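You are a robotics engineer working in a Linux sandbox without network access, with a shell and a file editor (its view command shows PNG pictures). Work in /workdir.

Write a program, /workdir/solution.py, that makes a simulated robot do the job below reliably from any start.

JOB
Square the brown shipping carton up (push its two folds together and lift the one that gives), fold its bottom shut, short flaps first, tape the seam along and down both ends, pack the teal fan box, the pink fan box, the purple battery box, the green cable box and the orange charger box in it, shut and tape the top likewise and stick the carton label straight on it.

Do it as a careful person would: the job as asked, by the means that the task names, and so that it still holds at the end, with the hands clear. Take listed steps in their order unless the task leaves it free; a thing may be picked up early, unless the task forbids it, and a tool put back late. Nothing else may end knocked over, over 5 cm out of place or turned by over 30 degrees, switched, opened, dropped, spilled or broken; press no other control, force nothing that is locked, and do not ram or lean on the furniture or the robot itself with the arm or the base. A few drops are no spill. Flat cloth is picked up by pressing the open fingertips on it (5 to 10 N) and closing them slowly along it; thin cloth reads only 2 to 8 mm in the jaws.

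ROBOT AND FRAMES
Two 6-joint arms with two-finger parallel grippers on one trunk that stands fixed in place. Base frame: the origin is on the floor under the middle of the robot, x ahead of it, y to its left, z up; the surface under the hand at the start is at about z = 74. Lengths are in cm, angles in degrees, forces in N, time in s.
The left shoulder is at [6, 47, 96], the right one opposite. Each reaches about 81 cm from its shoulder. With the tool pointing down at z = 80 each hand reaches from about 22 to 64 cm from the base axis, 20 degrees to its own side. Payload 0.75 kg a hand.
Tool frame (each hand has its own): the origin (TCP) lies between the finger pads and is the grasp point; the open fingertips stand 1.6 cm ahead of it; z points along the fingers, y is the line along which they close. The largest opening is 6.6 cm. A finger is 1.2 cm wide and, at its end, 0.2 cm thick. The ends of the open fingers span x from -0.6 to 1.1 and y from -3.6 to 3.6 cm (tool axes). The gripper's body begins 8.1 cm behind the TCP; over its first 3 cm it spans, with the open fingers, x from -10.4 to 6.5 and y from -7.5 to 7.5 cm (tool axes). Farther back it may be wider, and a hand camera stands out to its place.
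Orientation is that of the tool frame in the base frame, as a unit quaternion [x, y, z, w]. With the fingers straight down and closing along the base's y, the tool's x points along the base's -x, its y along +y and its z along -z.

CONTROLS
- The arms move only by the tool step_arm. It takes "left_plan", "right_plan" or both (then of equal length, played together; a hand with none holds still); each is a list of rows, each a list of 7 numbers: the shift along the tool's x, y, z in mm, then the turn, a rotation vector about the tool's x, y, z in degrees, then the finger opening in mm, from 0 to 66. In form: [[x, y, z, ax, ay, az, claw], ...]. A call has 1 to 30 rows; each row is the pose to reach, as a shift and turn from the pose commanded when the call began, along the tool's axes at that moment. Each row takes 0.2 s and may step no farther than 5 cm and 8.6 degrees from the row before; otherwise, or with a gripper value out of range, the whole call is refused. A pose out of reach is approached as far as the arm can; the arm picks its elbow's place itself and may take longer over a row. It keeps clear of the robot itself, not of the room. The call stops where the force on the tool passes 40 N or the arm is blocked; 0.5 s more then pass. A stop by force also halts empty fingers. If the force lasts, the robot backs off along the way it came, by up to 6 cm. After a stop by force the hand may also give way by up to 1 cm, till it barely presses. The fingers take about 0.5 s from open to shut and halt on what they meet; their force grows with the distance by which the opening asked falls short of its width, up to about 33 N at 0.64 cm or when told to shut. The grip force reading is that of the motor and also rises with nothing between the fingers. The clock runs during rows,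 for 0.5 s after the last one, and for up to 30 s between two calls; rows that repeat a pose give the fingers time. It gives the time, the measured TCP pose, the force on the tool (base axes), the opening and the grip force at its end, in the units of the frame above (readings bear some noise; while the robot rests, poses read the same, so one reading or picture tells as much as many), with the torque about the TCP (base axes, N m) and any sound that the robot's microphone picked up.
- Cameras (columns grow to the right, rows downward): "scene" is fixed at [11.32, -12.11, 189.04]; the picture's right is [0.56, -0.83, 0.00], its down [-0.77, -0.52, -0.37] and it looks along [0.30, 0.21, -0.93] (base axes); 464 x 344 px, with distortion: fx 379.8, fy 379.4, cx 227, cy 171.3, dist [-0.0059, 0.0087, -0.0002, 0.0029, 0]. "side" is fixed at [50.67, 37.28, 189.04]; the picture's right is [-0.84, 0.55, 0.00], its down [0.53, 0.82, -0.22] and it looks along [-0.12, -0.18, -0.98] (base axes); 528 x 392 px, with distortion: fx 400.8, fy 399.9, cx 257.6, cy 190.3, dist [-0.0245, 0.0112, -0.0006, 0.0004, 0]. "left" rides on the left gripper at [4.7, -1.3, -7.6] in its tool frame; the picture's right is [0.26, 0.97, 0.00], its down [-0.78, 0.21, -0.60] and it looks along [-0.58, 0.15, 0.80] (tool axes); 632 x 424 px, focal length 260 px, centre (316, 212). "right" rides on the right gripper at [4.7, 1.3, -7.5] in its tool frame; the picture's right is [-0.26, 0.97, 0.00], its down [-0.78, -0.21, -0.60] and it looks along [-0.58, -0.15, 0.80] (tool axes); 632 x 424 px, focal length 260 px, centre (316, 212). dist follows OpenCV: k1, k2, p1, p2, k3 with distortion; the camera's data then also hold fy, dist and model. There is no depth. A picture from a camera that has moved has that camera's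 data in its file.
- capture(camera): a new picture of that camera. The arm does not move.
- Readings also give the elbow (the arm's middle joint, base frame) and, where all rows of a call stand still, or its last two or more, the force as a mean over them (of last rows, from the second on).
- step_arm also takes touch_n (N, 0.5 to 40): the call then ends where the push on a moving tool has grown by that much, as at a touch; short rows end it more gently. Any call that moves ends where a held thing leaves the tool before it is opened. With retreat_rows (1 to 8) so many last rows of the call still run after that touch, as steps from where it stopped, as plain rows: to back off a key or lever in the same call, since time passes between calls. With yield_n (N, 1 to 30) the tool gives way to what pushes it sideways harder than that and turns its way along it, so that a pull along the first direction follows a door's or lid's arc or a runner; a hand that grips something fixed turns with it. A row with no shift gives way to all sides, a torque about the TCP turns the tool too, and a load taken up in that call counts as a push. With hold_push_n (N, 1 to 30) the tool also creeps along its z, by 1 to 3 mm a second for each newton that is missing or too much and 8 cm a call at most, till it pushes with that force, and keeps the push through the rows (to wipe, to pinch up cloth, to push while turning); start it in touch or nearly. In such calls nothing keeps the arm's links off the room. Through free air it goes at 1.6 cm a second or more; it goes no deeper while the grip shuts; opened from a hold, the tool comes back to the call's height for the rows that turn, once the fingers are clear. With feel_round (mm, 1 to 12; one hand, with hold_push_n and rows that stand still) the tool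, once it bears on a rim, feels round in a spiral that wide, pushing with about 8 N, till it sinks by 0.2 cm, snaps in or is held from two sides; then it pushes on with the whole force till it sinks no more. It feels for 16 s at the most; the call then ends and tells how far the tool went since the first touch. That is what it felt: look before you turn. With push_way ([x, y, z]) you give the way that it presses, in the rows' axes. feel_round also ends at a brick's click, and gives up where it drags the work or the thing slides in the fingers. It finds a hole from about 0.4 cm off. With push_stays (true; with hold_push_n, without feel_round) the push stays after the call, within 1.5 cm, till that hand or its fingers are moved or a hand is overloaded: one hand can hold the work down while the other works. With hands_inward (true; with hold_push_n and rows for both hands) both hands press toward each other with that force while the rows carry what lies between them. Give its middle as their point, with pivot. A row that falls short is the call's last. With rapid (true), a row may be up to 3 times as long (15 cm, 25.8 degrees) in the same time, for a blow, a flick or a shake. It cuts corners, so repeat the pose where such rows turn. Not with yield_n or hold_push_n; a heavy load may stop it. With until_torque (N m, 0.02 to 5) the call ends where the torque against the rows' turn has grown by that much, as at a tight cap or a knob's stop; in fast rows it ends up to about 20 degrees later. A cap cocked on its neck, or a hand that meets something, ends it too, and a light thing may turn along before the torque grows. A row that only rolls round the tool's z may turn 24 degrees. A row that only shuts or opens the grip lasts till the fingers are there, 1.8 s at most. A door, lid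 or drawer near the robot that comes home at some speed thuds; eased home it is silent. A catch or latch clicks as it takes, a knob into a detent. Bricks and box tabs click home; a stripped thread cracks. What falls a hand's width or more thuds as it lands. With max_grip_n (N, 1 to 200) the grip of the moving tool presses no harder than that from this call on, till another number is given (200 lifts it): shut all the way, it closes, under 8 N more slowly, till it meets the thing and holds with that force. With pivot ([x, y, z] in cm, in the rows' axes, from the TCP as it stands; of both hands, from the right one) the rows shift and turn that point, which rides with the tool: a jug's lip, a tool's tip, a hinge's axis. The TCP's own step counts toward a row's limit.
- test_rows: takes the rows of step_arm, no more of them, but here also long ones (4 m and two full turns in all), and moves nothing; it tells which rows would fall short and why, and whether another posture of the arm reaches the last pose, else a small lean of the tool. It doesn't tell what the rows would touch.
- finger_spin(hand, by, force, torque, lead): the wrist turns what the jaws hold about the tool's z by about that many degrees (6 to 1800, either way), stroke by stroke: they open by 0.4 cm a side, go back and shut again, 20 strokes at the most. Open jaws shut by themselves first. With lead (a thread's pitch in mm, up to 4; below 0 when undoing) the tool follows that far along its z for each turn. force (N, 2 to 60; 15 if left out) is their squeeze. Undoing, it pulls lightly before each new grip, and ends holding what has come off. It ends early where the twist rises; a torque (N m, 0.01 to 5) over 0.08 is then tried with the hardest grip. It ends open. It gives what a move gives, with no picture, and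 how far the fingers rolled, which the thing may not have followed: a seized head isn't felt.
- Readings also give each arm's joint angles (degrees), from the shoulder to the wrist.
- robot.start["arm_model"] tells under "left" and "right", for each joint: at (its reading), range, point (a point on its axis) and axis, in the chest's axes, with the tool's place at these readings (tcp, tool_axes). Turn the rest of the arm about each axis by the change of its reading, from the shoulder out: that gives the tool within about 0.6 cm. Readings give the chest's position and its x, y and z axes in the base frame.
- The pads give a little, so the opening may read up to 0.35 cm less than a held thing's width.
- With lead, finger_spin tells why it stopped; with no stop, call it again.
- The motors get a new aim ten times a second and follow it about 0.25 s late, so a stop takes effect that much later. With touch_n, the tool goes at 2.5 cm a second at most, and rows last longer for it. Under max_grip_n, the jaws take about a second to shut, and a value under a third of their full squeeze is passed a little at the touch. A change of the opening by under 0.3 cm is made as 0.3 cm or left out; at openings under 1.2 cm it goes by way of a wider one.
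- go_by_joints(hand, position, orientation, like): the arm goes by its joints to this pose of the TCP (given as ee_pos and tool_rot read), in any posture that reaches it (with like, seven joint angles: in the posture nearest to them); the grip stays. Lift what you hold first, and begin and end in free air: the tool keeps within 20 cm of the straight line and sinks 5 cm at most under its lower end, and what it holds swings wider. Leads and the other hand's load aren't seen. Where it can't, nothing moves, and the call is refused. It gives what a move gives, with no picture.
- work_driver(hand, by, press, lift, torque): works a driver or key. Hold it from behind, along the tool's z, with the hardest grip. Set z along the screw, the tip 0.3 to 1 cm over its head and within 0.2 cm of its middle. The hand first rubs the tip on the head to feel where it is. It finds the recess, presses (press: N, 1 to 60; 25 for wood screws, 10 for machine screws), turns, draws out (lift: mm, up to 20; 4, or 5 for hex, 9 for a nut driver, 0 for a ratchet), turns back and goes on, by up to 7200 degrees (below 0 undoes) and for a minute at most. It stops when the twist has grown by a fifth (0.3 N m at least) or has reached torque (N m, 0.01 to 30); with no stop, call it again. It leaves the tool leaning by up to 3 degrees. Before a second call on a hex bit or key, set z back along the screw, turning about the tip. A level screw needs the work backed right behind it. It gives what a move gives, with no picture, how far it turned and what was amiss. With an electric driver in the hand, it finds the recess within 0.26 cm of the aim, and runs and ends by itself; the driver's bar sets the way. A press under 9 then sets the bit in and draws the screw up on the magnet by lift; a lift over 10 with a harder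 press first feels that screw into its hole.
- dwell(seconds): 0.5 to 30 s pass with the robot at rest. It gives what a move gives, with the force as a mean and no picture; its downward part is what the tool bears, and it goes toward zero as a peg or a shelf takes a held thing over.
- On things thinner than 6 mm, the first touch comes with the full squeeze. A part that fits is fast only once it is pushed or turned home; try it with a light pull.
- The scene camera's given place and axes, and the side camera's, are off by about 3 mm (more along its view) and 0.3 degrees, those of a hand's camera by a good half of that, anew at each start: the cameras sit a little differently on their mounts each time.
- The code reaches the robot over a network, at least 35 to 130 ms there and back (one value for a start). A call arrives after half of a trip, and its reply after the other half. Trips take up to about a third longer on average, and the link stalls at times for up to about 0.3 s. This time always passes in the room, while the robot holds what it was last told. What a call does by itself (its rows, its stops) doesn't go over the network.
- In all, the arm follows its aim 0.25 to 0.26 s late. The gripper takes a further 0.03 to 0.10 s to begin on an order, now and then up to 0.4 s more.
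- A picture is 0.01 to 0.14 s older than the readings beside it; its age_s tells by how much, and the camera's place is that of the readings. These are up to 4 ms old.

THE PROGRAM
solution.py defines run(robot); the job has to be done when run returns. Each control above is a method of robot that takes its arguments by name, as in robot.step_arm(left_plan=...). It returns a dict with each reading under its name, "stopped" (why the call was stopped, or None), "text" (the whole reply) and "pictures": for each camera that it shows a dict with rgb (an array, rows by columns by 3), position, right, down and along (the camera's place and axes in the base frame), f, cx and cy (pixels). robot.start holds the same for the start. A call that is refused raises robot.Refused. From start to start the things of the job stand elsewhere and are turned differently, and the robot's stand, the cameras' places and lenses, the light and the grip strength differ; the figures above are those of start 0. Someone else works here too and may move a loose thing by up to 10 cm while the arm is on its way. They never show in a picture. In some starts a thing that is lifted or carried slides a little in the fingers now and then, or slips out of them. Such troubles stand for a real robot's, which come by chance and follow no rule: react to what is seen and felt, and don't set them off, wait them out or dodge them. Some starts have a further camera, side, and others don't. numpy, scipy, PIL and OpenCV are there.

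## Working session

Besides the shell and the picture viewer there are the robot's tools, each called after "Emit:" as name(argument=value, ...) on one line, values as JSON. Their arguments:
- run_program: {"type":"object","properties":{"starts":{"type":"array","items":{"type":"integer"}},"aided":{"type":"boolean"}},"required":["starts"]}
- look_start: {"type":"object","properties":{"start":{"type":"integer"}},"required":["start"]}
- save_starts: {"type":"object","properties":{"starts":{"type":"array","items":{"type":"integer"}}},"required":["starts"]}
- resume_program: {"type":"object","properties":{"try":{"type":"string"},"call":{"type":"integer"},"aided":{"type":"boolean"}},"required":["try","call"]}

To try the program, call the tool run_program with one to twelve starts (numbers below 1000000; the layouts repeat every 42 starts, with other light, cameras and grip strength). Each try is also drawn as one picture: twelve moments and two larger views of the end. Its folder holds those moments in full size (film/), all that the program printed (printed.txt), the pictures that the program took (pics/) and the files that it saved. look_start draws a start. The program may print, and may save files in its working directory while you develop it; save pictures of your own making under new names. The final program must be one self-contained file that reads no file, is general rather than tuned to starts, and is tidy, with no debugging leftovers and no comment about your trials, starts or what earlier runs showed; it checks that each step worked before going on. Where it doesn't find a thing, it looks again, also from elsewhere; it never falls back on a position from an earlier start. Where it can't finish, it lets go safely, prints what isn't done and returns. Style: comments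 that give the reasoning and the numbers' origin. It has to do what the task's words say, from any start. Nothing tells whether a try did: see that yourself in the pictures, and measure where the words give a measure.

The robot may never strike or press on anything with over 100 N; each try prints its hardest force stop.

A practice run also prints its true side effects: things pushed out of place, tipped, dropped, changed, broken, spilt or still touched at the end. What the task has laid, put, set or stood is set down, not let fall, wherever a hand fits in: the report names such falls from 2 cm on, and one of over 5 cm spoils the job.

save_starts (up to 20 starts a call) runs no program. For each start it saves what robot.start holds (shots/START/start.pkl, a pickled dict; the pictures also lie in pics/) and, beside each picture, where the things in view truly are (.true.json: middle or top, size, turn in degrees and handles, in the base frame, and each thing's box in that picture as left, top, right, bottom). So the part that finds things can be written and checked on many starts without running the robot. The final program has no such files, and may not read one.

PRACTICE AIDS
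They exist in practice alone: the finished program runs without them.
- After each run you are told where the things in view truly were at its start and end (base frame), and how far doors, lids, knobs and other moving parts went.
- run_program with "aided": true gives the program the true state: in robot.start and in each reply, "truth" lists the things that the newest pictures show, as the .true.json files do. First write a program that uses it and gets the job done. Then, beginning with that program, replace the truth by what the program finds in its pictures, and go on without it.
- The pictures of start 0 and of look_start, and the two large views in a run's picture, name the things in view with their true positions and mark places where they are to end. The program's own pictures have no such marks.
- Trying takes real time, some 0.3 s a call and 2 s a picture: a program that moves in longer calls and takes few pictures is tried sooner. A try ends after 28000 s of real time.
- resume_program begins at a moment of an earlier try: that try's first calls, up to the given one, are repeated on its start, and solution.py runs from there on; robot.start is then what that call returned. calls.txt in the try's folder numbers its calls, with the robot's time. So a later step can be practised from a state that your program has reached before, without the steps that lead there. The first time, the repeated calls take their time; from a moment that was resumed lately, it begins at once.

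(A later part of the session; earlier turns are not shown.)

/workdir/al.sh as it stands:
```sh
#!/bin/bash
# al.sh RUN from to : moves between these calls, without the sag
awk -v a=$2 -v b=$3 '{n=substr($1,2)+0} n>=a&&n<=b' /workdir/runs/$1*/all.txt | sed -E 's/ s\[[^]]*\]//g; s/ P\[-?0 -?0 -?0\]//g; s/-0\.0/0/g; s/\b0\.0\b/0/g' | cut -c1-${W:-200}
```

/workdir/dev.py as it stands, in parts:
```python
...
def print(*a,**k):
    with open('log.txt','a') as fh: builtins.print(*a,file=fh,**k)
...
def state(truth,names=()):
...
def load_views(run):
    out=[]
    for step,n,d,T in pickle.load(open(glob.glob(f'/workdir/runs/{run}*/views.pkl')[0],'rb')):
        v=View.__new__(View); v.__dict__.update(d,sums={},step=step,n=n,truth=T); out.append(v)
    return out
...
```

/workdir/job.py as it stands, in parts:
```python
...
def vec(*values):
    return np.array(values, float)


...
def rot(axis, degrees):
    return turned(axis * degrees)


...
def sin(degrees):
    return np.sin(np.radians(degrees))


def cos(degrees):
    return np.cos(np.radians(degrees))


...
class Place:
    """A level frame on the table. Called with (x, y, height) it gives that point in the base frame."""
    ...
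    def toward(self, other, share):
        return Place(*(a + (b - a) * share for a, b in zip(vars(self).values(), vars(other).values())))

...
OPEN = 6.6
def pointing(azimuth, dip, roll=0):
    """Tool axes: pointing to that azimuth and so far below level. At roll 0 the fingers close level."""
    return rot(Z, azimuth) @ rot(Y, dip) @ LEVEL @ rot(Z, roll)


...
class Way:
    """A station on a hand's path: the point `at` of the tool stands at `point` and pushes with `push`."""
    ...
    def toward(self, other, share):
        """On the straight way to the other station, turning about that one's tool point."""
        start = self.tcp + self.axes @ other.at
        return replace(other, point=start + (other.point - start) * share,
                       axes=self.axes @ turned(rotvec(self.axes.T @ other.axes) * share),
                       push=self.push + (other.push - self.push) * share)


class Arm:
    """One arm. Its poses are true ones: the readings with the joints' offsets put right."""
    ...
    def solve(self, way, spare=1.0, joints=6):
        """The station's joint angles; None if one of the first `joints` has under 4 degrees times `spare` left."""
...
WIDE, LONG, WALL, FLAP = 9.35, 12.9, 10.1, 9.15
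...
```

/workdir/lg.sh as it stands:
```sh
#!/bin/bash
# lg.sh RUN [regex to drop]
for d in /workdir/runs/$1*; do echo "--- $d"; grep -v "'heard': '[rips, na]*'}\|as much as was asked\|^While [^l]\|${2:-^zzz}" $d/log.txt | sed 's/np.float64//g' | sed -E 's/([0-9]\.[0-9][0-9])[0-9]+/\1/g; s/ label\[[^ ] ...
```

```bash
cd /workdir; W=260 ./lg.sh 132
```

```text
--- /workdir/runs/132_start9
resumed, hands off by 0.05 C[49.5 3.9 88.1]88/90
#247 go:1192 L e[-0.1 -0.3 -0.2] F[1 -1 2] o6.6 R e[0.3 0.0 -0.2] F[1 0 2] o6.6 | C[49.5 3.9 88.1]88/90
#249 go:1192 L e[0.0 -0.0 -0.1] F[-2 1 3] o6.6 R e[-0.2 0.2 0.1] F[-2 -2 2] o6.6 | C[49.5 3.9 88.1]88/90
#251 go:1192 L e[-0.0 -0.1 0.0] F[-1 21 2] o6.6 R e[-0.0 -0.0 0.1] F[-3 -21 -0] o6.5 | C[49.5 3.8 88.2]87/90
#253 go:1192 L e[-0.1 -0.1 -0.2] F[4 15 -4] o6.6 R e[0.1 -0.0 -0.5] F[2 -15 -5] o6.6 | C[49.4 3.9 90.5]88/89
#255 go:1192 L e[0.1 0.2 -0.3] F[4 16 -4] o6.5 R e[-0.1 0.1 -0.4] F[2 -15 -4] o6.5 | C[49.1 4.0 90.6]88/80
#257 go:1192 L e[0.5 0.3 -0.2] F[5 19 -3] o6.5 R e[-0.1 -0.0 -0.6] F[-1 -19 -6] o6.5 | C[48.1 3.9 89.3]88/62
#259 go:1192 L e[0.4 0.3 -0.2] F[1 21 -4] o6.5 R e[0.2 -0.2 -0.5] F[-1 -19 -5] o6.5 | C[46.5 4.2 86.5]89/45
#261 go:1192 L e[0.1 0.1 0.0] F[-5 20 1] o6.5 R e[0.5 -0.4 -0.2] F[-4 -21 1] o6.5 | C[44.5 4.2 82.6]91/27
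#263 go:1192 L e[0.3 0.2 -0.1] F[-4 20 3] o6.5 R e[0.5 -0.3 -0.2] F[-3 -21 1] o6.5 | C[42.2 4.1 77.3]90/10
#265 go:1192 L e[0.7 0.1 0.9] F[-3 19 11] o6.6 R e[0.8 -0.3 0.8] F[-1 -18 7] o6.6 | C[40.6 4.0 74.5]90/4 ftf4
#267 go:1192 L e[0.2 -0.1 -0.2] F[3 -0 -4] o6.6 R e[0.3 -0.1 -0.3] F[3 1 -4] o6.6 | C[39.7 4.0 74.2]91/0
#269 go:1192 L e[-0.1 0.2 -0.2] F[1 -1 -2] o6.6 R e[-0.1 -0.0 -0.1] F[0 0 -3] o6.6 | C[39.7 4.0 74.2]91/0
== 7 274 t=428 carton 39.4 4.1 1 | C[39.7 4.0 74.2]91/0
```

View /workdir/runs/132_start9/peek0.png

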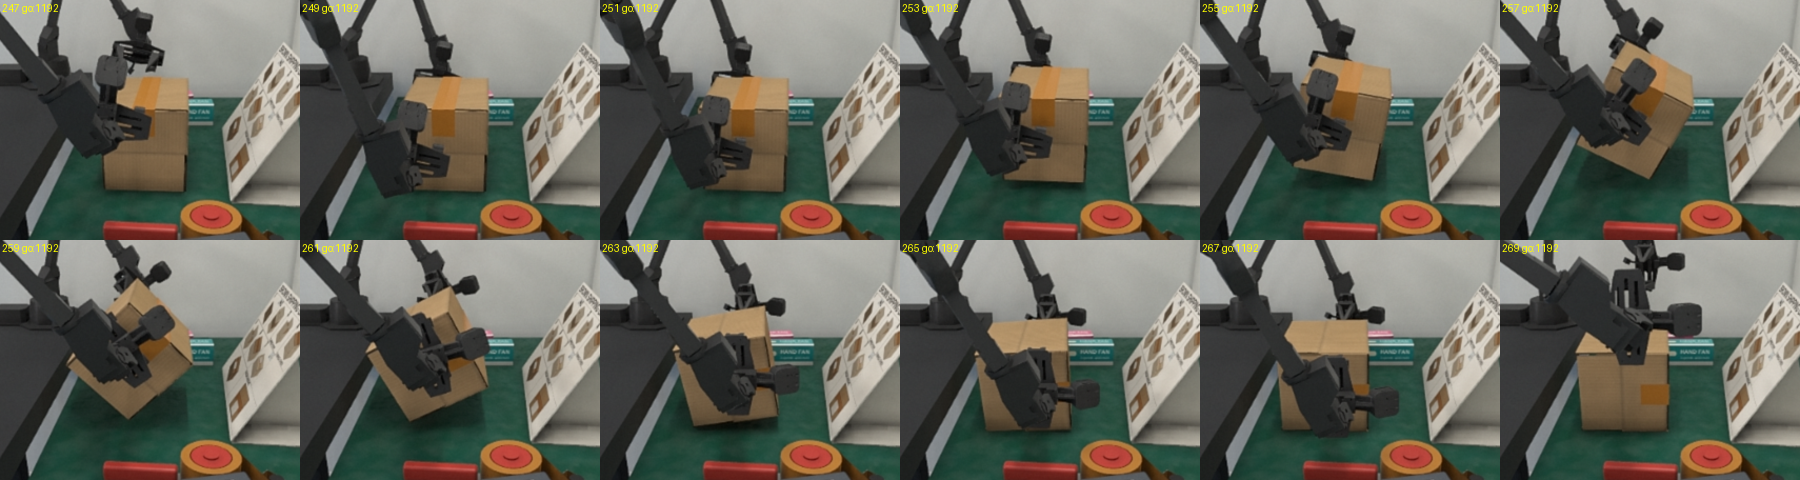

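```bash
cd /workdir; cat > moved.py <<'E'
import sys; sys.path.insert(0,'/workdir')
from dev import *
for d in sorted(sum((glob.glob(f'runs/{r}*') for r in sys.argv[1:]),[])):
    last={}
    for v in load_views(d[5:]):
        for t in v.truth:
            n=t['name']
            if ('box' in n or 'feeder' in n or 'gun' in n) and 'centre' in t and t['centre'][2]<78.5:
                c=np.array(t['centre'])
                if n in last and np.linalg.norm(c-last[n][1])>1.2 and not ('box' in n and 9<=v.step and c[1]<18): builtins.print(d,n,'step',last[n][2],v.step,'calls',last[n][0],v.n,last[n][1],c)
                last[n]=v.n,c,v.step
E
python3 moved.py 129 120 121 | head -30; grep -h "roomiest\|level" runs/129_start9/log.txt; sed -n 1,40p dry.py
```

```text
runs/120_start17 red tape gun step 4 4 calls 155 178 [ 48.5 -27.2  76.9] [ 35.4 -11.1  76.9]
runs/120_start28 red tape gun step 1 1 calls 38 64 [ 43.2 -20.   76.9] [ 44.3 -27.2  76.9]
runs/120_start28 red tape gun step 1 1 calls 66 81 [ 44.3 -27.2  76.9] [ 46.3 -28.   76.9]
runs/129_start6 red tape gun step 14 14 calls 363 384 [ 40.8 -20.9  76.9] [ 40.8 -22.1  76.9]
runs/129_start7 purple battery box step 4 4 calls 143 152 [26.2 32.5 75.2] [26.4 35.9 75.2]
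runs/129_start8 teal fan box step 15 15 calls 425 433 [44.7  6.8 78. ] [46.2 20.9 78. ]
runs/129_start9 green cable box step 1 1 calls 54 67 [32.3 30.3 75.2] [33.  34.5 75.2]
roomiest [37.9  2.1 -5.6] 0 4.3
roomiest [37.9  2.6 -7.7] 0 0.3
level [0.5 0.1]
roomiest [38.   3.  -7.5] 0 0.3
level [ 0.3 -0.2]
roomiest [37.8  5.5 -0. ] 0 5.6
roomiest [37.8  5.8  0.4] 0 0.8
level [-0.1 -0.2]
"""kinematic dry run over the layouts: python dry.py [starts]  - perfect arms and eyes; tells reach trouble and near misses"""
import sys,pickle,inspect,traceback
sys.path.insert(0,'/workdir')
import job
from job import *
np.set_printoptions(precision=1,suppress=True,linewidth=200)
L=pickle.load(open('/workdir/tmp/layouts.pkl','rb'))
job.print=lambda *a,**k:None
FING=lambda c:np.array([(x,s*(c/2+y),z) for s in(-1,1) for x,y,z in((-.6,0,1.6),(1.1,.3,1.6),(-.8,.8,-2),(1.2,.8,-2),(-1,1.6,-6),(1.4,1.6,-6))])
AIM={}
_cf=Arm.command_for
def cf(self,q,way):
    c=_cf(self,q,way); AIM[c.tobytes()]=q; return c
Arm.command_for=cf
def site():
    fr=[f for f in inspect.stack(0)[2:9] if f.function not in('check','dry','mapstar','worker','move','play','go','roll','touch','settle','<dictcomp>','<listcomp>')]
    return '<'.join(f'{f.function}:{f.lineno}' for f in fr[:2 if fr[0].function in('withdraw','approach','lift') else 1])
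def dry(s,noise=0):
    d=L[s]; rng=np.random.default_rng(s+noise); warn={}
    P=lambda p:Place(float(p.x),float(p.y),float(p.yaw))
    def jit(p,a=1,b=4): return Place(p.x+rng.uniform(-a,a),p.y+rng.uniform(-a,a),p.yaw+rng.uniform(-b,b)) if noise else p
    class A(Arms):
        def __init__(self):
            self.left,self.right=self.both=Arm('left'),Arm('right'); self.heard=[]; self.stopped=None
            for a in self.both:
                a.angles=Eyes.CALIBRATION_POSTURES[-1].copy(); a.reading=a.forward(a.angles); a.opening=6.6; a.restart(6.6)
        def go_by_joints(self,arm,pose,angles): arm.angles=angles; arm.restart(arm.way.claw)
        def play(self,commands,**o):
            w=site()
            for row in zip(*commands.values()):
                for arm,(q,c) in zip(commands,row):
                    jump=np.abs(q-arm.command).max(); arm.command=q
                    if jump>25: note(w,arm,'jump',-jump)
                    arm.angles=AIM.get(q.tobytes(),q); arm.opening=c
                    if abs(q[4])<12: note(w,arm,'straightwrist',abs(q[4]))
                check(w,commands)
            for arm in commands: arm.angles=arm.aim.copy()
        def wait(self,s): pass
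        def grip(self,claw,*arms,**o):
            w=site()
```

```bash
cd /workdir; grep -h "roomiest\|level\|apart\|tube\|== 1 " runs/129_start*/log.txt | cut -c1-90 | tr '\n' '|' | sed 's/== 1[^|]*|/\n/g'; ./al.sh 129_start9 20 92 | grep -v "touch:" | cut -c1-170 | head -50
```

```text
roomiest [34.   5.   0.8] -3 0.0|level [0.1 0. ]|apart 42.99135626911207|apart 39.691216160395975|tube [35.   3.4  0.7 90.5]|
 C[35.1 3.1 74.2]-89/0 ca|roomiest [38.4  4.9  0.5] -1.5 0.0|level [ 0.  -0.1]|apart 42.67111513899468|apart 39.83632300945702|tube [38.9  3.5  0.8 90.2]|
 C[39.5 3.3 74.2]-89/0 car|roomiest [33.5  9.3  4.9] 0 5.6|roomiest [33.2  9.2  6.2] 0 0.0|level [-0.1 -0.1]|apart 42.94499609257697|apart 39.7927905438589|tube [33.6  4.8  7.8 31.8]|tube [33.1  3.2  4.2 90.4]|
 C[33.5 2.9 74.2]-85/0 ca|roomiest [40.9  4.7  2.8] 0 4.5|roomiest [41.6  5.1  2.7] 0 7.3|roomiest [41.8  5.2  2.1] -1.5 0.0|level [-0.3 -0.1]|apart 43.243215177321225|apart 40.02495981075791|tube [43.6  3.7  4.7 89.5]|
 C[43.8 3.1 74.2]-86/0 ca|roomiest [38.8  4.8  0.4] -1.5 0.0|level [ 1.1 -0.1]|roomiest [38.9  4.9  0.6] -1.5 0.0|level [ 0.  -0.1]|apart 43.40268171978595|apart 40.66388545856214|tube [39.6  3.6  0.9 90.9]|
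 C[39.8 3.5 74.2]-89/0 ca|roomiest [37.9  2.1 -5.6] 0 4.3|roomiest [37.9  2.6 -7.7] 0 0.3|level [0.5 0.1]|apart 34.07529682487727|roomiest [38.   3.  -7.5] 0 0.3|level [ 0.3 -0.2]|apart 32.95267471871533|roomiest [37.8  5.5 -0. ] 0 5.6|roomiest [37.8  5.8  0.4] 0 0.8|level [-0.1 -0.2]|apart 43.12976703425226|apart 40.43274779490116|tube [38.3  3.5  0.3 90.8]|
 C[38.5 3.3 74.2]-89/0 c|#23 survey:875 L p[40.5 37.4 73.6] e[-0.5 -0.6 -0.4] F[-3 2 -3] o6.60 R p[40.9 -37.6 73.9] e[-0.1 0.4 -0.1] F[-2 -1 -2] o6.60
#31 make_room:977 L p[42.7 14.2 85.5] e[-0.1 0 -0.5] F[-4 3 1] o0.00 R p[33.1 -9.7 85.7] e[0.1 0.2 -0.3] F[-2 -4 0] o0.00
#32 make_room:978 L p[43.0 14.0 77.0] e[0.2 -0.2 0] F[0 -2 1] o0.00 R p[33.2 -10.0 77.0] e[0.2 -0.1 0] F[0 1 2] o0.00
#33 make_room:981 L p[39.1 15.4 85.4] e[-0.1 0.3 -0.6] F[1 0 -3] o0.00 R p[36.2 -11.0 85.5] e[-0.4 -0.2 -0.5] F[1 2 -4] o0.00
#39 go:1017 L p[40.6 25.3 85.5] e[-0.3 0.3 -0.3] F[-3 1 0] o0.00 R p[34.8 -19.7 85.9] e[-0.1 -0.1 -0.1] F[-3 -2 1] o0.00
#40 go:1017 L p[40.8 24.8 75.6] e[-0.2 -0.2 -0.1] F[-1 1 2] o0.00 R p[35.1 -19.4 76.1] e[0.2 0.2 0] F[0 -0 1] o0.00
#45 prise:1030 L p[41.5 24.8 75.0] e[0.5 -0.2 0.4] F[-1 -0 -3] o0.00
#47 prise:1030 R p[35.3 -19.3 75.1] e[0.4 0.3 0.6] F[3 4 -3] o0.00
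#48 go:1017 L p[39.1 19.3 75.4] e[-1.7 -4.7 1.1] P[-3 -22 -3] F[-2 2 2] o0.00 R p[34.4 -14.3 78.1] e[-0.6 4.2 2.0] P[3 22 0] F[3 4 -2] o0.00
#49 go:1017 L p[41.6 24.9 87.0] e[0.7 -0.1 0.7] F[1 -0 -3] o0.00 R p[35.2 -19.7 86.8] e[0.2 0 0.6] F[1 2 -4] o0.00
#55 go:1017 L p[40.8 25.1 85.6] e[-0.1 -0.4 -0.2] F[-4 2 1] o0.00 R p[34.8 -19.2 86.0] e[-0.2 0 0] F[-3 -2 1] o0.00
#56 go:1017 L p[41.1 25.4 75.7] e[0.2 0 -0.1] F[1 -0 2] o0.00 R p[35.1 -19.1 76.2] e[0.1 0.1 0.1] F[1 1 2] o0.00
#59 prise:1030 L p[40.7 25.8 74.5] e[-0.2 0.4 0.2] F[5 -2 -2] o0.00
#62 prise:1030 R p[34.9 -19.2 73.9] e[-0.1 0 -0.3] F[3 2 -3] o0.00
#63 go:1017 L p[38.0 19.2 74.9] e[-2.8 -5.2 0.8] P[-3 -26 -3] F[0 1 3] o0.00 R p[34.3 -13.4 77.0] e[-0.9 4.7 1.3] P[3 26 0] F[3 4 -2] o0.00
#64 go:1017 L p[40.7 25.8 85.9] e[-0.2 0.3 -0.1] F[1 1 -4] o0.00 R p[35.3 -19.3 85.4] e[0.2 -0.1 -0.4] F[0 -0 -3] o0.00
#70 make_room:977 L p[40.8 22.5 85.8] e[-0.2 -0.3 -0.2] F[-2 3 -1] o0.00 R p[36.5 -3.1 85.5] e[0 -0.3 -0.5] F[-3 -6 -0] o0.00
#71 make_room:978 L p[41.2 23.1 77.0] e[0.2 0.3 0] F[0 -1 2] o0.00 R p[36.7 -2.4 77.2] e[0.1 0.4 0.2] F[1 2 2] o0.00
#72 make_room:981 L p[37.6 18.6 85.7] e[-0.2 0.1 -0.3] F[1 -1 -4] o0.00 R p[37.8 -7.6 85.4] e[0.1 0 -0.6] F[1 1 -4] o0.00
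#78 go:1017 L p[37.5 28.4 85.6] e[-0.1 0 -0.2] F[0 -0 3] o0.00 R p[37.8 -16.8 85.7] e[-0.2 -0.2 -0.3] F[-3 -3 1] o0.00
#79 go:1017 L p[37.6 28.3 75.9] e[0 -0.1 0.2] F[0 -1 2] o0.00 R p[38.0 -16.5 76.1] e[0.1 0.2 0] F[0 1 1] o0.00
#82 prise:1030 L p[37.6 28.3 73.9] e[0 -0.1 -0.1] F[2 -1 3] o0.00
#85 prise:1030 R p[37.6 -17.0 74.0] e[-0.3 -0.4 -0.1] F[1 1 -3] o0.00
#86 go:1017 L p[38.0 27.6 74.0] e[0.4 0.2 0.4] P[0 -28 -4] F[-4 31 1] o0.00 R p[38.2 -15.5 75.6] e[0.3 0 -0.1] P[-0 28 0] F[6 -25 -2] o0.00
#87 go:1017 L p[37.6 27.7 73.9] e[0 0.3 -0.2] P[0 -6 -1] F[3 6 -4] o0.00 R p[37.9 -10.9 86.0] e[0 -0.3 0.1] P[-0 6 0] F[1 -4 0] o0.00
#88 go:1017 L p[37.4 27.5 73.9] e[-0.2 -1.2 0.1] F[1 -8 8] o0.00 R p[37.8 -16.6 78.1] e[-0.1 -0.2 0.2] F[1 1 2] o0.00
#89 prise:1039 R p[37.7 -16.8 84.6] e[-0.2 -0.3 -0.2] F[1 -0 -3] o0.00
#90 open_up:1051 L p[37.6 28.4 82.7] e[0 0.2 -0.2] F[1 -1 -3] o0.00 R p[37.8 -15.9 85.3] e[-0.1 0.1 0.2] F[-4 -3 2] o6.60
#91 open_up:1051 L p[37.5 28.0 75.7] e[-0.1 -0.3 -0.2] F[1 1 1] o0.00 R p[38.0 -16.1 78.4] e[0.1 0 0.3] F[1 0 3] o6.60
#92 open_up:1051 L p[37.5 28.3 74.0] e[-0.1 0.1 0] F[-4 0 2] o0.00 R p[37.8 -16.2 76.2] e[-0.1 -0.1 0.1] F[0 0 2] o6.60
```

```bash
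cd /workdir; ./al.sh 129_start9 40 47; ./al.sh 129_start9 56 62;  ./al.sh 129_start8 30 62 | grep "touch\|prise" | cut -c1-120; cat > /tmp/v.py <<'E'
import sys; sys.path.insert(0,'/workdir')
from dev import *
for run in ('129_start9','129_start8'):
  last=None
  for v in load_views(run):
    s=state(v.truth,('teal','green'))
    if 20<=v.n<=78 and s!=last and 'teal' in s: builtins.print(v.n,s); last=s
E
python3 /tmp/v.py | cut -c1-200
```

```text
#40 go:1017 L p[40.8 24.8 75.6] e[-0.2 -0.2 -0.1] F[-1 1 2] o0.00 R p[35.1 -19.4 76.1] e[0.2 0.2 0] F[0 -0 1] o0.00
#43 touch:326 L p[41.1 24.9 74.4] e[0 0 0] F[1 -1 6] o0.00
#44 touch:326 L p[41.7 24.8 74.5] e[0 0 0] F[-0 -0 1] o0.00
#45 prise:1030 L p[41.5 24.8 75.0] e[0.5 -0.2 0.4] F[-1 -0 -3] o0.00
#46 touch:326 R p[35.5 -19.1 74.1] e[0.6 0.5 1.1] F[-0 -1 2] o0.00
#47 prise:1030 R p[35.3 -19.3 75.1] e[0.4 0.3 0.6] F[3 4 -3] o0.00
#56 go:1017 L p[41.1 25.4 75.7] e[0.2 0 -0.1] F[1 -0 2] o0.00 R p[35.1 -19.1 76.2] e[0.1 0.1 0.1] F[1 1 2] o0.00
#57 touch:326 L p[41.0 25.3 74.3] e[0 0 0] F[-2 -1 3] o0.00
#58 touch:326 L p[40.8 25.4 74.3] e[0 0 0] F[1 -1 2] o0.00
#59 prise:1030 L p[40.7 25.8 74.5] e[-0.2 0.4 0.2] F[5 -2 -2] o0.00
#60 touch:326 R p[34.9 -19.2 73.8] e[0 0 0] F[-1 -2 0] o0.00
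#61 touch:326 R p[34.9 -19.2 73.8] e[0 0 0] F[-3 -3 5] o0.00
#62 prise:1030 R p[34.9 -19.2 73.9] e[-0.1 0 -0.3] F[3 2 -3] o0.00
#34 touch:326 L p[37.2 27.5 74.8] e[0 0 0] F[-1 -0 -1] o0.00
#35 touch:326 L p[37.8 27.3 75.1] e[0 0 0] F[3 -1 -1] o0.00
#36 prise:1030 L p[37.6 27.3 75.9] e[0.5 -0.1 0.8] F[4 -2 -3] o0.00
#37 touch:326 R p[37.6 -17.3 73.9] e[0 0 0] F[-1 -1 -0] o0.00
#38 touch:326 R p[37.7 -17.3 73.9] e[0 0 0] F[-2 -1 1] o0.00
#39 prise:1030 R p[37.4 -17.5 74.2] e[0 0.1 0] F[2 1 -3] o0.00
#49 touch:326 L p[37.1 27.5 74.0] e[0 0 0] F[0 1 5] o0.00
#50 touch:326 L p[37.1 27.5 74.0] e[0 0 0] F[-2 0 4] o0.00
#51 prise:1030 L p[37.1 27.5 74.0] e[0 0 0] F[1 -1 -1] o0.00
#52 touch:326 R p[37.3 -17.8 73.9] e[0 0 0] F[-0 -0 0] o0.00
#53 touch:326 R p[37.3 -17.7 73.9] e[0 0 0] F[3 1 1] o0.00
#54 prise:1030 R p[37.3 -17.9 74.1] e[-0.3 -0.4 -0.1] F[3 2 -3] o0.00
#58 prise:1039 R p[37.2 -17.9 84.6] e[-0.4 -0.6 -0.4] F[-0 -0 -2] o0.00
20 bw178 green[32.3 30.3 75.2]-36/0 lw2 rw2 teal[49.7 35.2 77.3]0/0
21 C[41.5 10.3 74.2]-113/0 bw178 green[32.3 30.3 75.2]-36/0 rw2 teal[49.7 35.2 77.3]0/0
24 C[41.5 10.3 74.2]-113/0 green[32.3 30.3 75.2]-36/0 lw2 rw2 teal[49.7 35.2 77.3]0/0
28 C[41.5 10.3 74.2]-113/0 bw178 green[32.3 30.3 75.2]-36/0 rw2 teal[49.7 35.2 77.3]0/0
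36 C[39.3 11.3 74.2]-98/0 bw178 green[32.3 30.3 75.2]-36/0 lw2 rw2 teal[49.7 35.2 77.3]0/0
52 C[39.4 11.7 74.2]-98/0 bw178 green[32.3 30.3 75.2]-36/0 lw2 rw2 teal[49.7 35.2 77.3]0/0
67 C[40.5 18.7 74.2]-100/0 bw178 green[33.0 34.5 75.2]-10/0 lw2 rw2 teal[49.7 35.2 77.3]0/0
68 bw178 green[33.0 34.5 75.2]-10/0 lw2 rw2 teal[49.7 35.2 77.3]0/0
20 bw178 green[31.0 39.2 75.2]-3/0 lw2 rw2 teal[48.9 31.2 77.3]173/0
24 C[39.0 14.0 74.2]-90/0 green[31.0 39.2 75.2]-3/0 lw2 teal[48.9 31.2 77.3]173/0
28 C[39.0 14.0 74.2]-90/0 bw178 green[31.0 39.2 75.2]-3/0 lw2 rw2 teal[48.9 31.2 77.3]173/0
29 bw178 green[31.0 39.2 75.2]-3/0 lw2 rw2 teal[48.9 31.2 77.3]173/0
43 bw178 green[31.0 39.2 75.2]-3/0 lw2 rw2 teal[49.4 31.1 77.3]173/0
73 green[31.0 39.2 75.2]-3/0 teal[49.5 31.1 77.3]173/0
74 C[39.8 3.5 74.2]-89/0 green[31.0 39.2 75.2]-3/0 teal[49.5 31.1 77.3]173/0
```

```bash
cd /workdir; sed -n 40,140p dry.py
```

```text
            w=site()
            for a in arms:
                a.way=replace(a.way,claw=claw); a.opening=claw or (0.23 if 'stand_up' in w else 2.2 if 'gun' in w else SIZES[J.col][1]-.1 if 'pick' in w else 0)
        def touch(self,arm,way,force,step):
            up=1 if 'prise' in site() else 0.6 if 'gun' in site() else 0
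            self.move({arm:way.shifted(up*Z)},step=step); return up
    def note(w,arm,what,g):
        k=(w,arm.name[0],what); warn[k]=min(warn.get(k,99),g)
    def check(w,moving):
        body={}
        for a in J.both:
            tcp,R=a.forward(a.angles); pts=a.chain(a.angles)[1]
            body[a]=np.vstack([tcp+HAND_BODY@R.T,tcp+FING(a.opening)@R.T]),np.linspace(pts[1],pts[3],8)
        for a in moving:
            b,fore=body[a]; hand=b[:len(HAND_BODY)]
            G={'base':min(k.gap(b).min() for k in BASE)+.3,'wall':J.wall-b[:,1].max()-.5,'table':hand[:,2].min()-TABLE,
               'leaf':np.max([.87*(d['leaf']+.55*(b[:,2]-TABLE)-b[:,0]),np.abs(b[:,1]-3)-19,b[:,2]-TABLE-28],axis=0).min()}
            if not('gun' in w or a.load): G['gun']=min(k.gap(b).min() for k in gun_blocks(J.gun))
            elif 'gun' in w: G['gun']=min(k.gap(hand).min() for k in gun_blocks(J.gun)) if not a.load and a.way.claw>0 else 9
            G['feeder']=feeder_block(J.label).gap(hand if 'label' in w else b).min()
            for c,p in J.boxes.items():
                if c not in J.packed and c!=J.col: G[c]=Block(p,SIZES[c]).gap(b).min()
            if J.high and w.startswith(('withdraw','approach','take_gun','put_gun','pick','take_label','lift','sweep')): G['carton']=Block(J.carton,(2*WIDE,2*LONG,J.high)).gap(b).min()
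            o=body[J.left if a is J.right else J.right]
            cm=[a_.forward(a_.command) for a_ in J.both]; cb=[t+np.vstack([HAND_BODY,FING(a_.opening)])@R.T for (t,R),a_ in zip(cm,J.both)]
            G['hands-asked']=np.linalg.norm(cb[0][:,None]-cb[1],axis=2).min()-1.5; G['base-asked']=min(k.gap(cb[a is J.right]).min() for k in BASE)
            G['hands']=min(np.linalg.norm(b[:,None]-o[0],axis=2).min()-1,np.linalg.norm(b[:,None]-o[1],axis=2).min()-5)
            if a.load:
                tcp,R=a.forward(a.angles); g=tcp+(np.r_[disc(5.6,(3.63,.85,0)),disc(5.6,(3.63,.85,5.8)),block(vec(5.7,5.2,5.6),(12.5,-3.6,2.8))]-HANDLE)@IN_LINE.T@R.T
                if not w.startswith(('take_gun','put_gun')) or J.arms.right.way.point[2]>TABLE+26:
                    G['gun-feeder']=feeder_block(J.label).gap(g).min(); G['gun-table']=g[:,2].min()-TABLE
                    G['gun-lefthand']=np.linalg.norm(g[:,None]-o[0],axis=2).min()-1
                    if not w.startswith('lay_strip'): G['gun-carton']=Block(J.carton,(2*WIDE,2*LONG,J.high)).gap(g).min()
            for k,g in G.items():
                if g<.5: note(w,a,k,g)
    class D(Job):
        def __init__(self):
            self.arms=A(); self.left,self.right=self.both=self.arms.both; self.move=self.arms.move; self.packed=[]; self.col=None; self.high=0
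            self.carton,self.gun,self.label=P(d['flat']),P(d['gun']),P(d['label']); self.boxes={c:P(d[c]) for c in BOXES}
            self.near,self.far,self.wall=max(d['edge'],22),d['leaf'],66; self.angle=None; self.twist=0
        def survey(self):
            self.withdraw(*self.both); self.move({arm: looking(vec(41, 38 * arm.side, TABLE), DOWN, 45) for arm in self.both},step=4, turn=8, swing=True); self.withdraw(*self.both)
        def find_carton(self,thing,*a,**k):
            if thing is not FLAT_CARTON: self.high=thing.parts[0][:,2].max(); self.carton=jit(self.carton,*((1,4) if 'stow' not in site() else (0,0)))
        def find_tube(self): self.angle=90; self.high=0
        def approach(self,arm,thing,place,hover,seek): self.move({arm:hover(place)},step=4,swing=True); return place
        def aim_gun(self,top,start,taped):
            self.twist=0.; self.move({self.right: self.rolling(-20, max(top + 5, 18), 50)}, swing=True); self.move({self.right: self.rolling(start, top + ROLLER_RADIUS + 3, 45)})
        def lay_strip(self,*a): super().lay_strip(*a); return True
        def aim_label(self):
            self.twist=0.; self.move({self.right: self.over_flap(9),self.left: looking(self.carton(LABEL_ASIDE, 0, TOP + 5), pointing(-90, 70), 22)}, swing=True); return True
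        def check_label(self): pass
        def pack(self,c):
            self.col=c; b=self.pick(c); self.lift(self.left); self.packed.append(c); self.stow(b); self.col=None
        def shut(self,top): self.high=0; super().shut(top); self.high=top
        def lay_over(self): self.high=0; super().lay_over()
        def stand_up(self,*a): self.high=0; super().stand_up(*a); spots.append(f'{self.spot.x:.0f},{self.spot.y:.0f}/{self.dip}')
        def twist_to(self,goal,top,wall):
            self.high=0; super().twist_to(goal,top,wall)
    spots=[]; J=D(); fails=[]
    for i,(name,step) in enumerate(J.steps()):
        try: step()
        except Trouble as e:
            fails.append(f"FAIL {i} {e} "+'<'.join(f'{t.name}:{t.lineno}' for t in traceback.extract_tb(e.__traceback__)[::-1] if t.name not in('joints','move','go','dry','<lambda>','<dictcomp>'))[:60])
            J.right.load=None
            for a in J.both: w=J.lookout(a); a.angles=a.joints(w); a.restart(6.6)
            if i<3: break
    return s,spots,fails,warn
if __name__=='__main__':
    from multiprocessing import Pool
    from functools import partial
    import os
    S=list(map(int,sys.argv[1:])) or range(42); W={}
    for s,spots,fails,warn in Pool(2).imap(partial(dry,noise=int(os.environ.get('N',0))),S):
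        if fails or len(S)<5: print(s,spots,*fails,sep='\n   ')
        for k,g in warn.items(): W.setdefault(k,[]).append((round(float(g),1),s))
    for k,v in sorted(W.items(),key=lambda kv:kv[0][2]):
        if min(v)[0]<float(os.environ.get('G',0.2)) or k[2]=='straightwrist': print(k[2],k[1],k[0],len(v),' '.join(f'{s}:{g}' for g,s in sorted(v)[:7]))
```

```bash
cd /workdir; sed -i 's/a.opening=6.6; a.restart(6.6)$/a.opening=6.6; a.force=0; a.restart(6.6)/' dry.py; time (V=1 N=1 timeout 570 python3 dry.py 2>&1 | sed 's/np.float64//g; s/array//g' > /tmp/dry.txt); cut -c1-150 /tmp/dry.txt
```

```text
0 (([29.3,  8.7, -1.4]), -3, (14.8)) (([29.3,  8.7, -1.4]), -3, (7.4)) 34,4/5
0
   ['(([29.3,  8.7, -1.4]), -3, (14.8))', '(([29.3,  8.7, -1.4]), -3, (7.4))', '34,4/5']
   FAIL 7 the left hand does not reach [27. 19. 87.] lay_over:1222<lay_over:104<turn_upright:1244
1 (([43.9,  0.6, -5.1]), -3, (0.0)) 40,2/3 40,4/3
2 (([39.1,  4.8,  0.2]), -3, (0.0)) 34,4/5 38,4/3
3 (([35.7,  4.3, -0.3]), 0, (4.9)) (([35.7,  4.3, -0.3]), 0, (0.0)) 34,4/5 38,4/3
4 (([33.8,  4.7,  0.4]), -3, (0.0)) 34,4/5 38,4/3
5 (([39.2,  4.8,  0. ]), -3, (0.0)) 34,4/3 38,4/3
6 (([33.5,  9.1,  6.2]), 0, (5.5)) (([33.5,  9.1,  6.2]), 0, (0.0)) 34,4/5 38,4/3
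7 (([41.2,  4.9,  2.5]), 0, (4.6)) (([41.2,  4.9,  2.5]), 0, (0.0)) 34,4/3 38,4/3
8 (([38.7,  5. ,  0.4]), -3, (0.0)) 34,4/5 38,4/3
9 (([37.7,  1.8, -0. ]), 0, (4.6)) (([37.7,  1.8, -0. ]), 0, (0.2)) 34,4/5
9
   ['(([37.7,  1.8, -0. ]), 0, (4.6))', '(([37.7,  1.8, -0. ]), 0, (0.2))', '34,4/5']
   FAIL 7 the left hand does not reach [29. 19. 87.] lay_over:1222<lay_over:104<turn_upright:1244
10 (([40.3,  6.7, -3. ]), 0, (4.2)) (([40.3,  6.7, -3. ]), 0, (0.0)) 34,4/3 38,4/3
11 (([43.2,  6.7, -5.2]), 0, (5.0)) (([43.2,  6.7, -5.2]), 0, (0.0)) 34,4/3 38,4/3
12 (([39. ,  4.6,  0.6]), -3, (0.0)) 34,4/5 38,4/3
13 (([33.4, 11. ,  4.6]), 0, (4.7)) (([33.4, 11. ,  4.6]), 0, (0.0)) 34,4/5 38,4/3
14 (([36.6,  9.4,  5.4]), 0, (4.8)) (([36.6,  9.4,  5.4]), 0, (0.0)) 34,4/5
14
   ['(([36.6,  9.4,  5.4]), 0, (4.8))', '(([36.6,  9.4,  5.4]), 0, (0.0))', '34,4/5']
   FAIL 7 the left hand does not reach [29. 20. 87.] lay_over:1222<lay_over:104<turn_upright:1244
15 (([36.5,  2.9,  0. ]), -3, (1.4)) 34,4/5
15
   ['(([36.5,  2.9,  0. ]), -3, (1.4))', '34,4/5']
   FAIL 7 the left hand does not reach [28. 20. 87.] lay_over:1222<lay_over:104<turn_upright:1244
16 (([36. ,  5.2, -4.8]), 0, (4.6)) (([36. ,  5.2, -4.8]), 0, (0.0)) 34,4/5
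16
   ['(([36. ,  5.2, -4.8]), 0, (4.6))', '(([36. ,  5.2, -4.8]), 0, (0.0))', '34,4/5']
   FAIL 7 the left hand does not reach [29. 20. 87.] lay_over:1222<lay_over:104<turn_upright:1244
17 (([35.3,  2.7, -4.1]), -1.5, (0.0)) 34,4/5 38,4/3
18 (([32. ,  2.9,  3.5]), 0, (1.9)) 34,4/5 38,4/3
19 (([34.6,  4.5,  4.8]), 0, (4.6)) (([34.6,  4.5,  4.8]), 0, (0.0)) 34,4/5 38,4/3
20 (([34.4,  6.2,  0.4]), 0, (7.0)) (([34.4,  6.2,  0.4]), 0, (0.0)) 34,4/5 38,4/3
21 (([35.9,  8.8,  0.2]), 0, (5.0)) (([35.9,  8.8,  0.2]), 0, (0.0)) 34,4/5
21
   ['(([35.9,  8.8,  0.2]), 0, (5.0))', '(([35.9,  8.8,  0.2]), 0, (0.0))', '34,4/5']
   FAIL 7 the left hand does not reach [28. 19. 87.] lay_over:1222<lay_over:104<turn_upright:1244
22 (([39. ,  5.5,  0.3]), -1.5, (0.0)) 34,4/5
22
   ['(([39. ,  5.5,  0.3]), -1.5, (0.0))', '34,4/5']
   FAIL 7 the left hand does not reach [28. 19. 87.] lay_over:1222<lay_over:104<turn_upright:1244
23 (([35.3,  4.9, -0. ]), 0, (6.2)) (([35.3,  4.9, -0. ]), 0, (0.0)) 34,4/5
23
   ['(([35.3,  4.9, -0. ]), 0, (6.2))', '(([35.3,  4.9, -0. ]), 0, (0.0))', '34,4/5']
   FAIL 7 the left hand does not reach [28. 20. 87.] lay_over:1222<lay_over:104<turn_upright:1244
24 (([39.1,  4.9, -0.2]), -1.5, (0.0)) 34,4/5
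24
   ['(([39.1,  4.9, -0.2]), -1.5, (0.0))', '34,4/5']
   FAIL 7 the left hand does not reach [28. 20. 87.] lay_over:1222<lay_over:104<turn_upright:1244
25 (([38.9,  3.8,  5.9]), 0, (0.0)) 36,4/5 38,4/3
26 (([35.3,  3.7, -0. ]), 0, (6.2)) (([35.3,  3.7, -0. ]), 0, (0.0)) 34,4/5 38,4/3
27 (([34.1, 10.2,  2.9]), 0, (6.2)) (([34.1, 10.2,  2.9]), 0, (1.1)) 34,4/5
27
   ['(([34.1, 10.2,  2.9]), 0, (6.2))', '(([34.1, 10.2,  2.9]), 0, (1.1))', '34,4/5']
   FAIL 7 the left hand does not reach [27. 20. 87.] lay_over:1222<lay_over:104<turn_upright:1244
28 (([39. ,  8.5,  0. ]), 0, (5.2)) (([39. ,  8.5,  0. ]), 0, (0.0)) 34,4/5 38,4/3
29 (([36.6, 13.1,  4.7]), 0, (6.4)) (([36.6, 13.1,  4.7]), 0, (0.8)) 36,4/5 38,6/3
30 (([44.3, 12.6, -3. ]), 0, (6.5)) (([44.3, 12.6, -3. ]), 0, (0.0)) 39,2/3 40,4/3
31 (([39. ,  3.5, -8. ]), 0, (0.5)) 36,4/5 38,4/3
32 (([41. ,  1.8,  2.3]), 0, (4.7)) (([41. ,  1.8,  2.3]), 0, (0.0)) 36,4/3 38,4/3
33 (([36.2,  3. , -1. ]), 0, (5.4)) (([36.2,  3. , -1. ]), 0, (0.0)) 34,4/5 38,4/3
34 (([39.2,  4.9,  0.6]), -3, (0.0)) 34,4/5 38,4/3
35 (([33.9,  5. , -0.1]), -3, (0.0)) 34,4/5 38,4/3
36 (([32.6,  6.7,  4.2]), 0, (7.6)) (([32.6,  6.7,  4.2]), 0, (0.9)) 34,4/5 38,4/3
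37 (([39.7,  2.8,  4.5]), 0, (0.6)) 40,1/5 40,4/3
37
   ['(([39.7,  2.8,  4.5]), 0, (0.6))', '40,1/5', '40,4/3']
   FAIL 3 the left hand does not reach [ 50.   1. 100.] spread_long_flaps:1321<shut:1405<shut:103
   FAIL 4 the left hand does not reach [ 46.   1. 107.] spread_long_flaps:1320<shut:1405<shut:103<tape_right_end:159
38 (([44.5,  5.3,  0.5]), -1.5, (0.0)) 36,4/3 38,4/3
39 (([32.8,  3.3,  2.6]), 0, (4.8)) (([32.8,  3.3,  2.6]), 0, (0.3)) 34,4/5 38,4/3
40 (([39. ,  5.2, -0.2]), -3, (0.0)) 34,4/5 38,4/3
41 (([45. ,  5.2, -0. ]), 0, (5.2)) (([45. ,  5.2, -0. ]), 0, (0.0)) 40,0/3 40,4/3
41
   ['(([45. ,  5.2, -0. ]), 0, (5.2))', '(([45. ,  5.2, -0. ]), 0, (0.0))', '40,0/3', '40,4/3']
   FAIL 3 the left hand does not reach [ 46.   1. 107.] spread_long_flaps:1320<shut:1405<shut:103
   FAIL 4 the left hand does not reach [ 47.   1. 107.] spread_long_flaps:1320<shut:1405<shut:103<tape_right_end:159
base l pick:1701 1 4:-0.8
base l pick:1703 1 4:-1.6
base l lift:1686<pack:100 1 4:-1.6
base-asked l pick:1703 2 4:-2.1 0:0.1
base-asked l pick:1701 1 4:-1.3
base-asked l lift:1686<pack:100 1 4:-1.7
carton l withdraw:844<find_carton:87 42 0:-1.7 7:-1.7 11:-1.7 14:-1.7 18:-1.7 33:-1.7 36:-1.7
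carton r withdraw:844<find_carton:87 42 1:-1.9 2:-1.8 3:-1.8 8:-1.8 9:-1.8 13:-1.8 16:-1.8
carton l approach:90<pick:1697 4 12:-0.4 5:0.1 16:0.1 28:0.3
gun-carton r take_gun:1465 2 30:0.1 29:0.4
gun-feeder r take_gun:1465 3 30:-4.3 9:-0.6 17:0.1
gun-table r take_gun:1465 42 30:-0.6 0:-0.2 1:-0.2 2:-0.2 3:-0.2 4:-0.2 5:-0.2
hands-asked l twist_to:1273 39 25:-0.1 37:-0.1 41:-0.1 4:0.1 21:0.1 24:0.1 7:0.2
hands-asked r twist_to:1273 39 25:-0.1 37:-0.1 41:-0.1 4:0.1 21:0.1 24:0.1 7:0.2
wall l approach:90<pick:1697 2 0:-0.5 3:0.2
wall l pick:1701 3 30:-0.7 0:-0.4 3:0.3
wall l pick:1703 2 30:-1.2 0:-0.1
wall l lift:1686<pack:100 2 30:-1.2 0:-0.1
real	4m54.084s
user	9m34.390s
sys	0m5.512s
```

```bash
cd /workdir; python3 - <<'E'
import pickle,sys
from job import *
L=pickle.load(open('tmp/layouts.pkl','rb'))
for s in (30,29,9,17): print(s,[np.round(list(vars(L[s][k]).values()),1) for k in ('gun','label')])
A=[Arm('left'),Arm('right')]
for off,k in ((10,.87),(10,.92),(10,.97),(7,.95)):
  bad=[]
  for x in (31,33,35,38,41,44):
   for y in (0,4,8):
    for yaw in (-7,0,7):
     for gx,gy in ((39.5,4),(41.5,2)):
      start,goal=Place(x,y,yaw),Place(gx,gy)
      for arm in A:
       for pitch,height,out in ((0,8,4),(0,0,3),(0,0,0),(30,3,0),(60,3,0),(90,3,0),(90,0,0),(90,0,3),(90,15,6)):
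            place = start.toward(goal, min(pitch / 40, 1))
            frame, outward = place.axes @ rot(Y, pitch), place.axes @ Y * arm.side
            middle = place(0, 0, (WALL / 2 + FLAP) * cos(pitch) + WIDE * sin(pitch) + height)
            w=Way(middle + frame @ vec(-5, 0, -1) + outward * (LONG + out),place.axes @ rot(X, 6 * arm.side) @ rot(Y, k * pitch + off) @ pointing(-90 * arm.side, 0),OPEN, 0*Z, vec(0, 0, 1.6))
            if arm.solve(w) is None: bad.append((arm.name[0],pitch,height,x,np.round(arm.solve(w,joints=0)).tolist() if arm.solve(w,joints=0) is not None else None))
  import collections
  print(off,k,collections.Counter(b[:4] for b in bad).most_common(8),bad[:2])
E
```

```text
30 [array([ 52.4, -16.2,  -8.3]), array([ 50. , -30.3, -31.3])]
29 [array([ 46.6, -15.8,  10.7]), array([ 48.8, -31.8, -11. ])]
9 [array([ 48.7, -27.7,  -3.5]), array([ 50.2, -41.4,  12.8])]
17 [array([ 48.5, -27.9,  -0.4]), array([ 58.3, -40.6,  -6.9])]
10 0.87 [(('l', 0, 0, 31), 10), (('l', 0, 0, 33), 6), (('r', 0, 0, 31), 2)] [('r', 0, 0, 31, [34.0, 29.0, 153.0, 131.0, 85.0, -171.0]), ('r', 0, 0, 31, [34.0, 29.0, 153.0, 131.0, 85.0, -171.0])]
10 0.92 [(('l', 0, 0, 31), 10), (('l', 0, 0, 33), 6), (('r', 0, 0, 31), 2)] [('r', 0, 0, 31, [34.0, 29.0, 153.0, 131.0, 85.0, -171.0]), ('r', 0, 0, 31, [34.0, 29.0, 153.0, 131.0, 85.0, -171.0])]
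10 0.97 [(('l', 0, 0, 31), 10), (('l', 0, 0, 33), 6), (('r', 0, 0, 31), 2)] [('r', 0, 0, 31, [34.0, 29.0, 153.0, 131.0, 85.0, -171.0]), ('r', 0, 0, 31, [34.0, 29.0, 153.0, 131.0, 85.0, -171.0])]
7 0.95 [(('l', 0, 0, 31), 16), (('l', 0, 0, 33), 10), (('r', 0, 0, 31), 6), (('l', 0, 0, 35), 6), (('r', 0, 0, 33), 2)] [('r', 0, 0, 31, [34.0, 29.0, 153.0, 131.0, 85.0, -174.0]), ('r', 0, 0, 31, [40.0, 29.0, 149.0, 137.0, 82.0, -172.0])]
```

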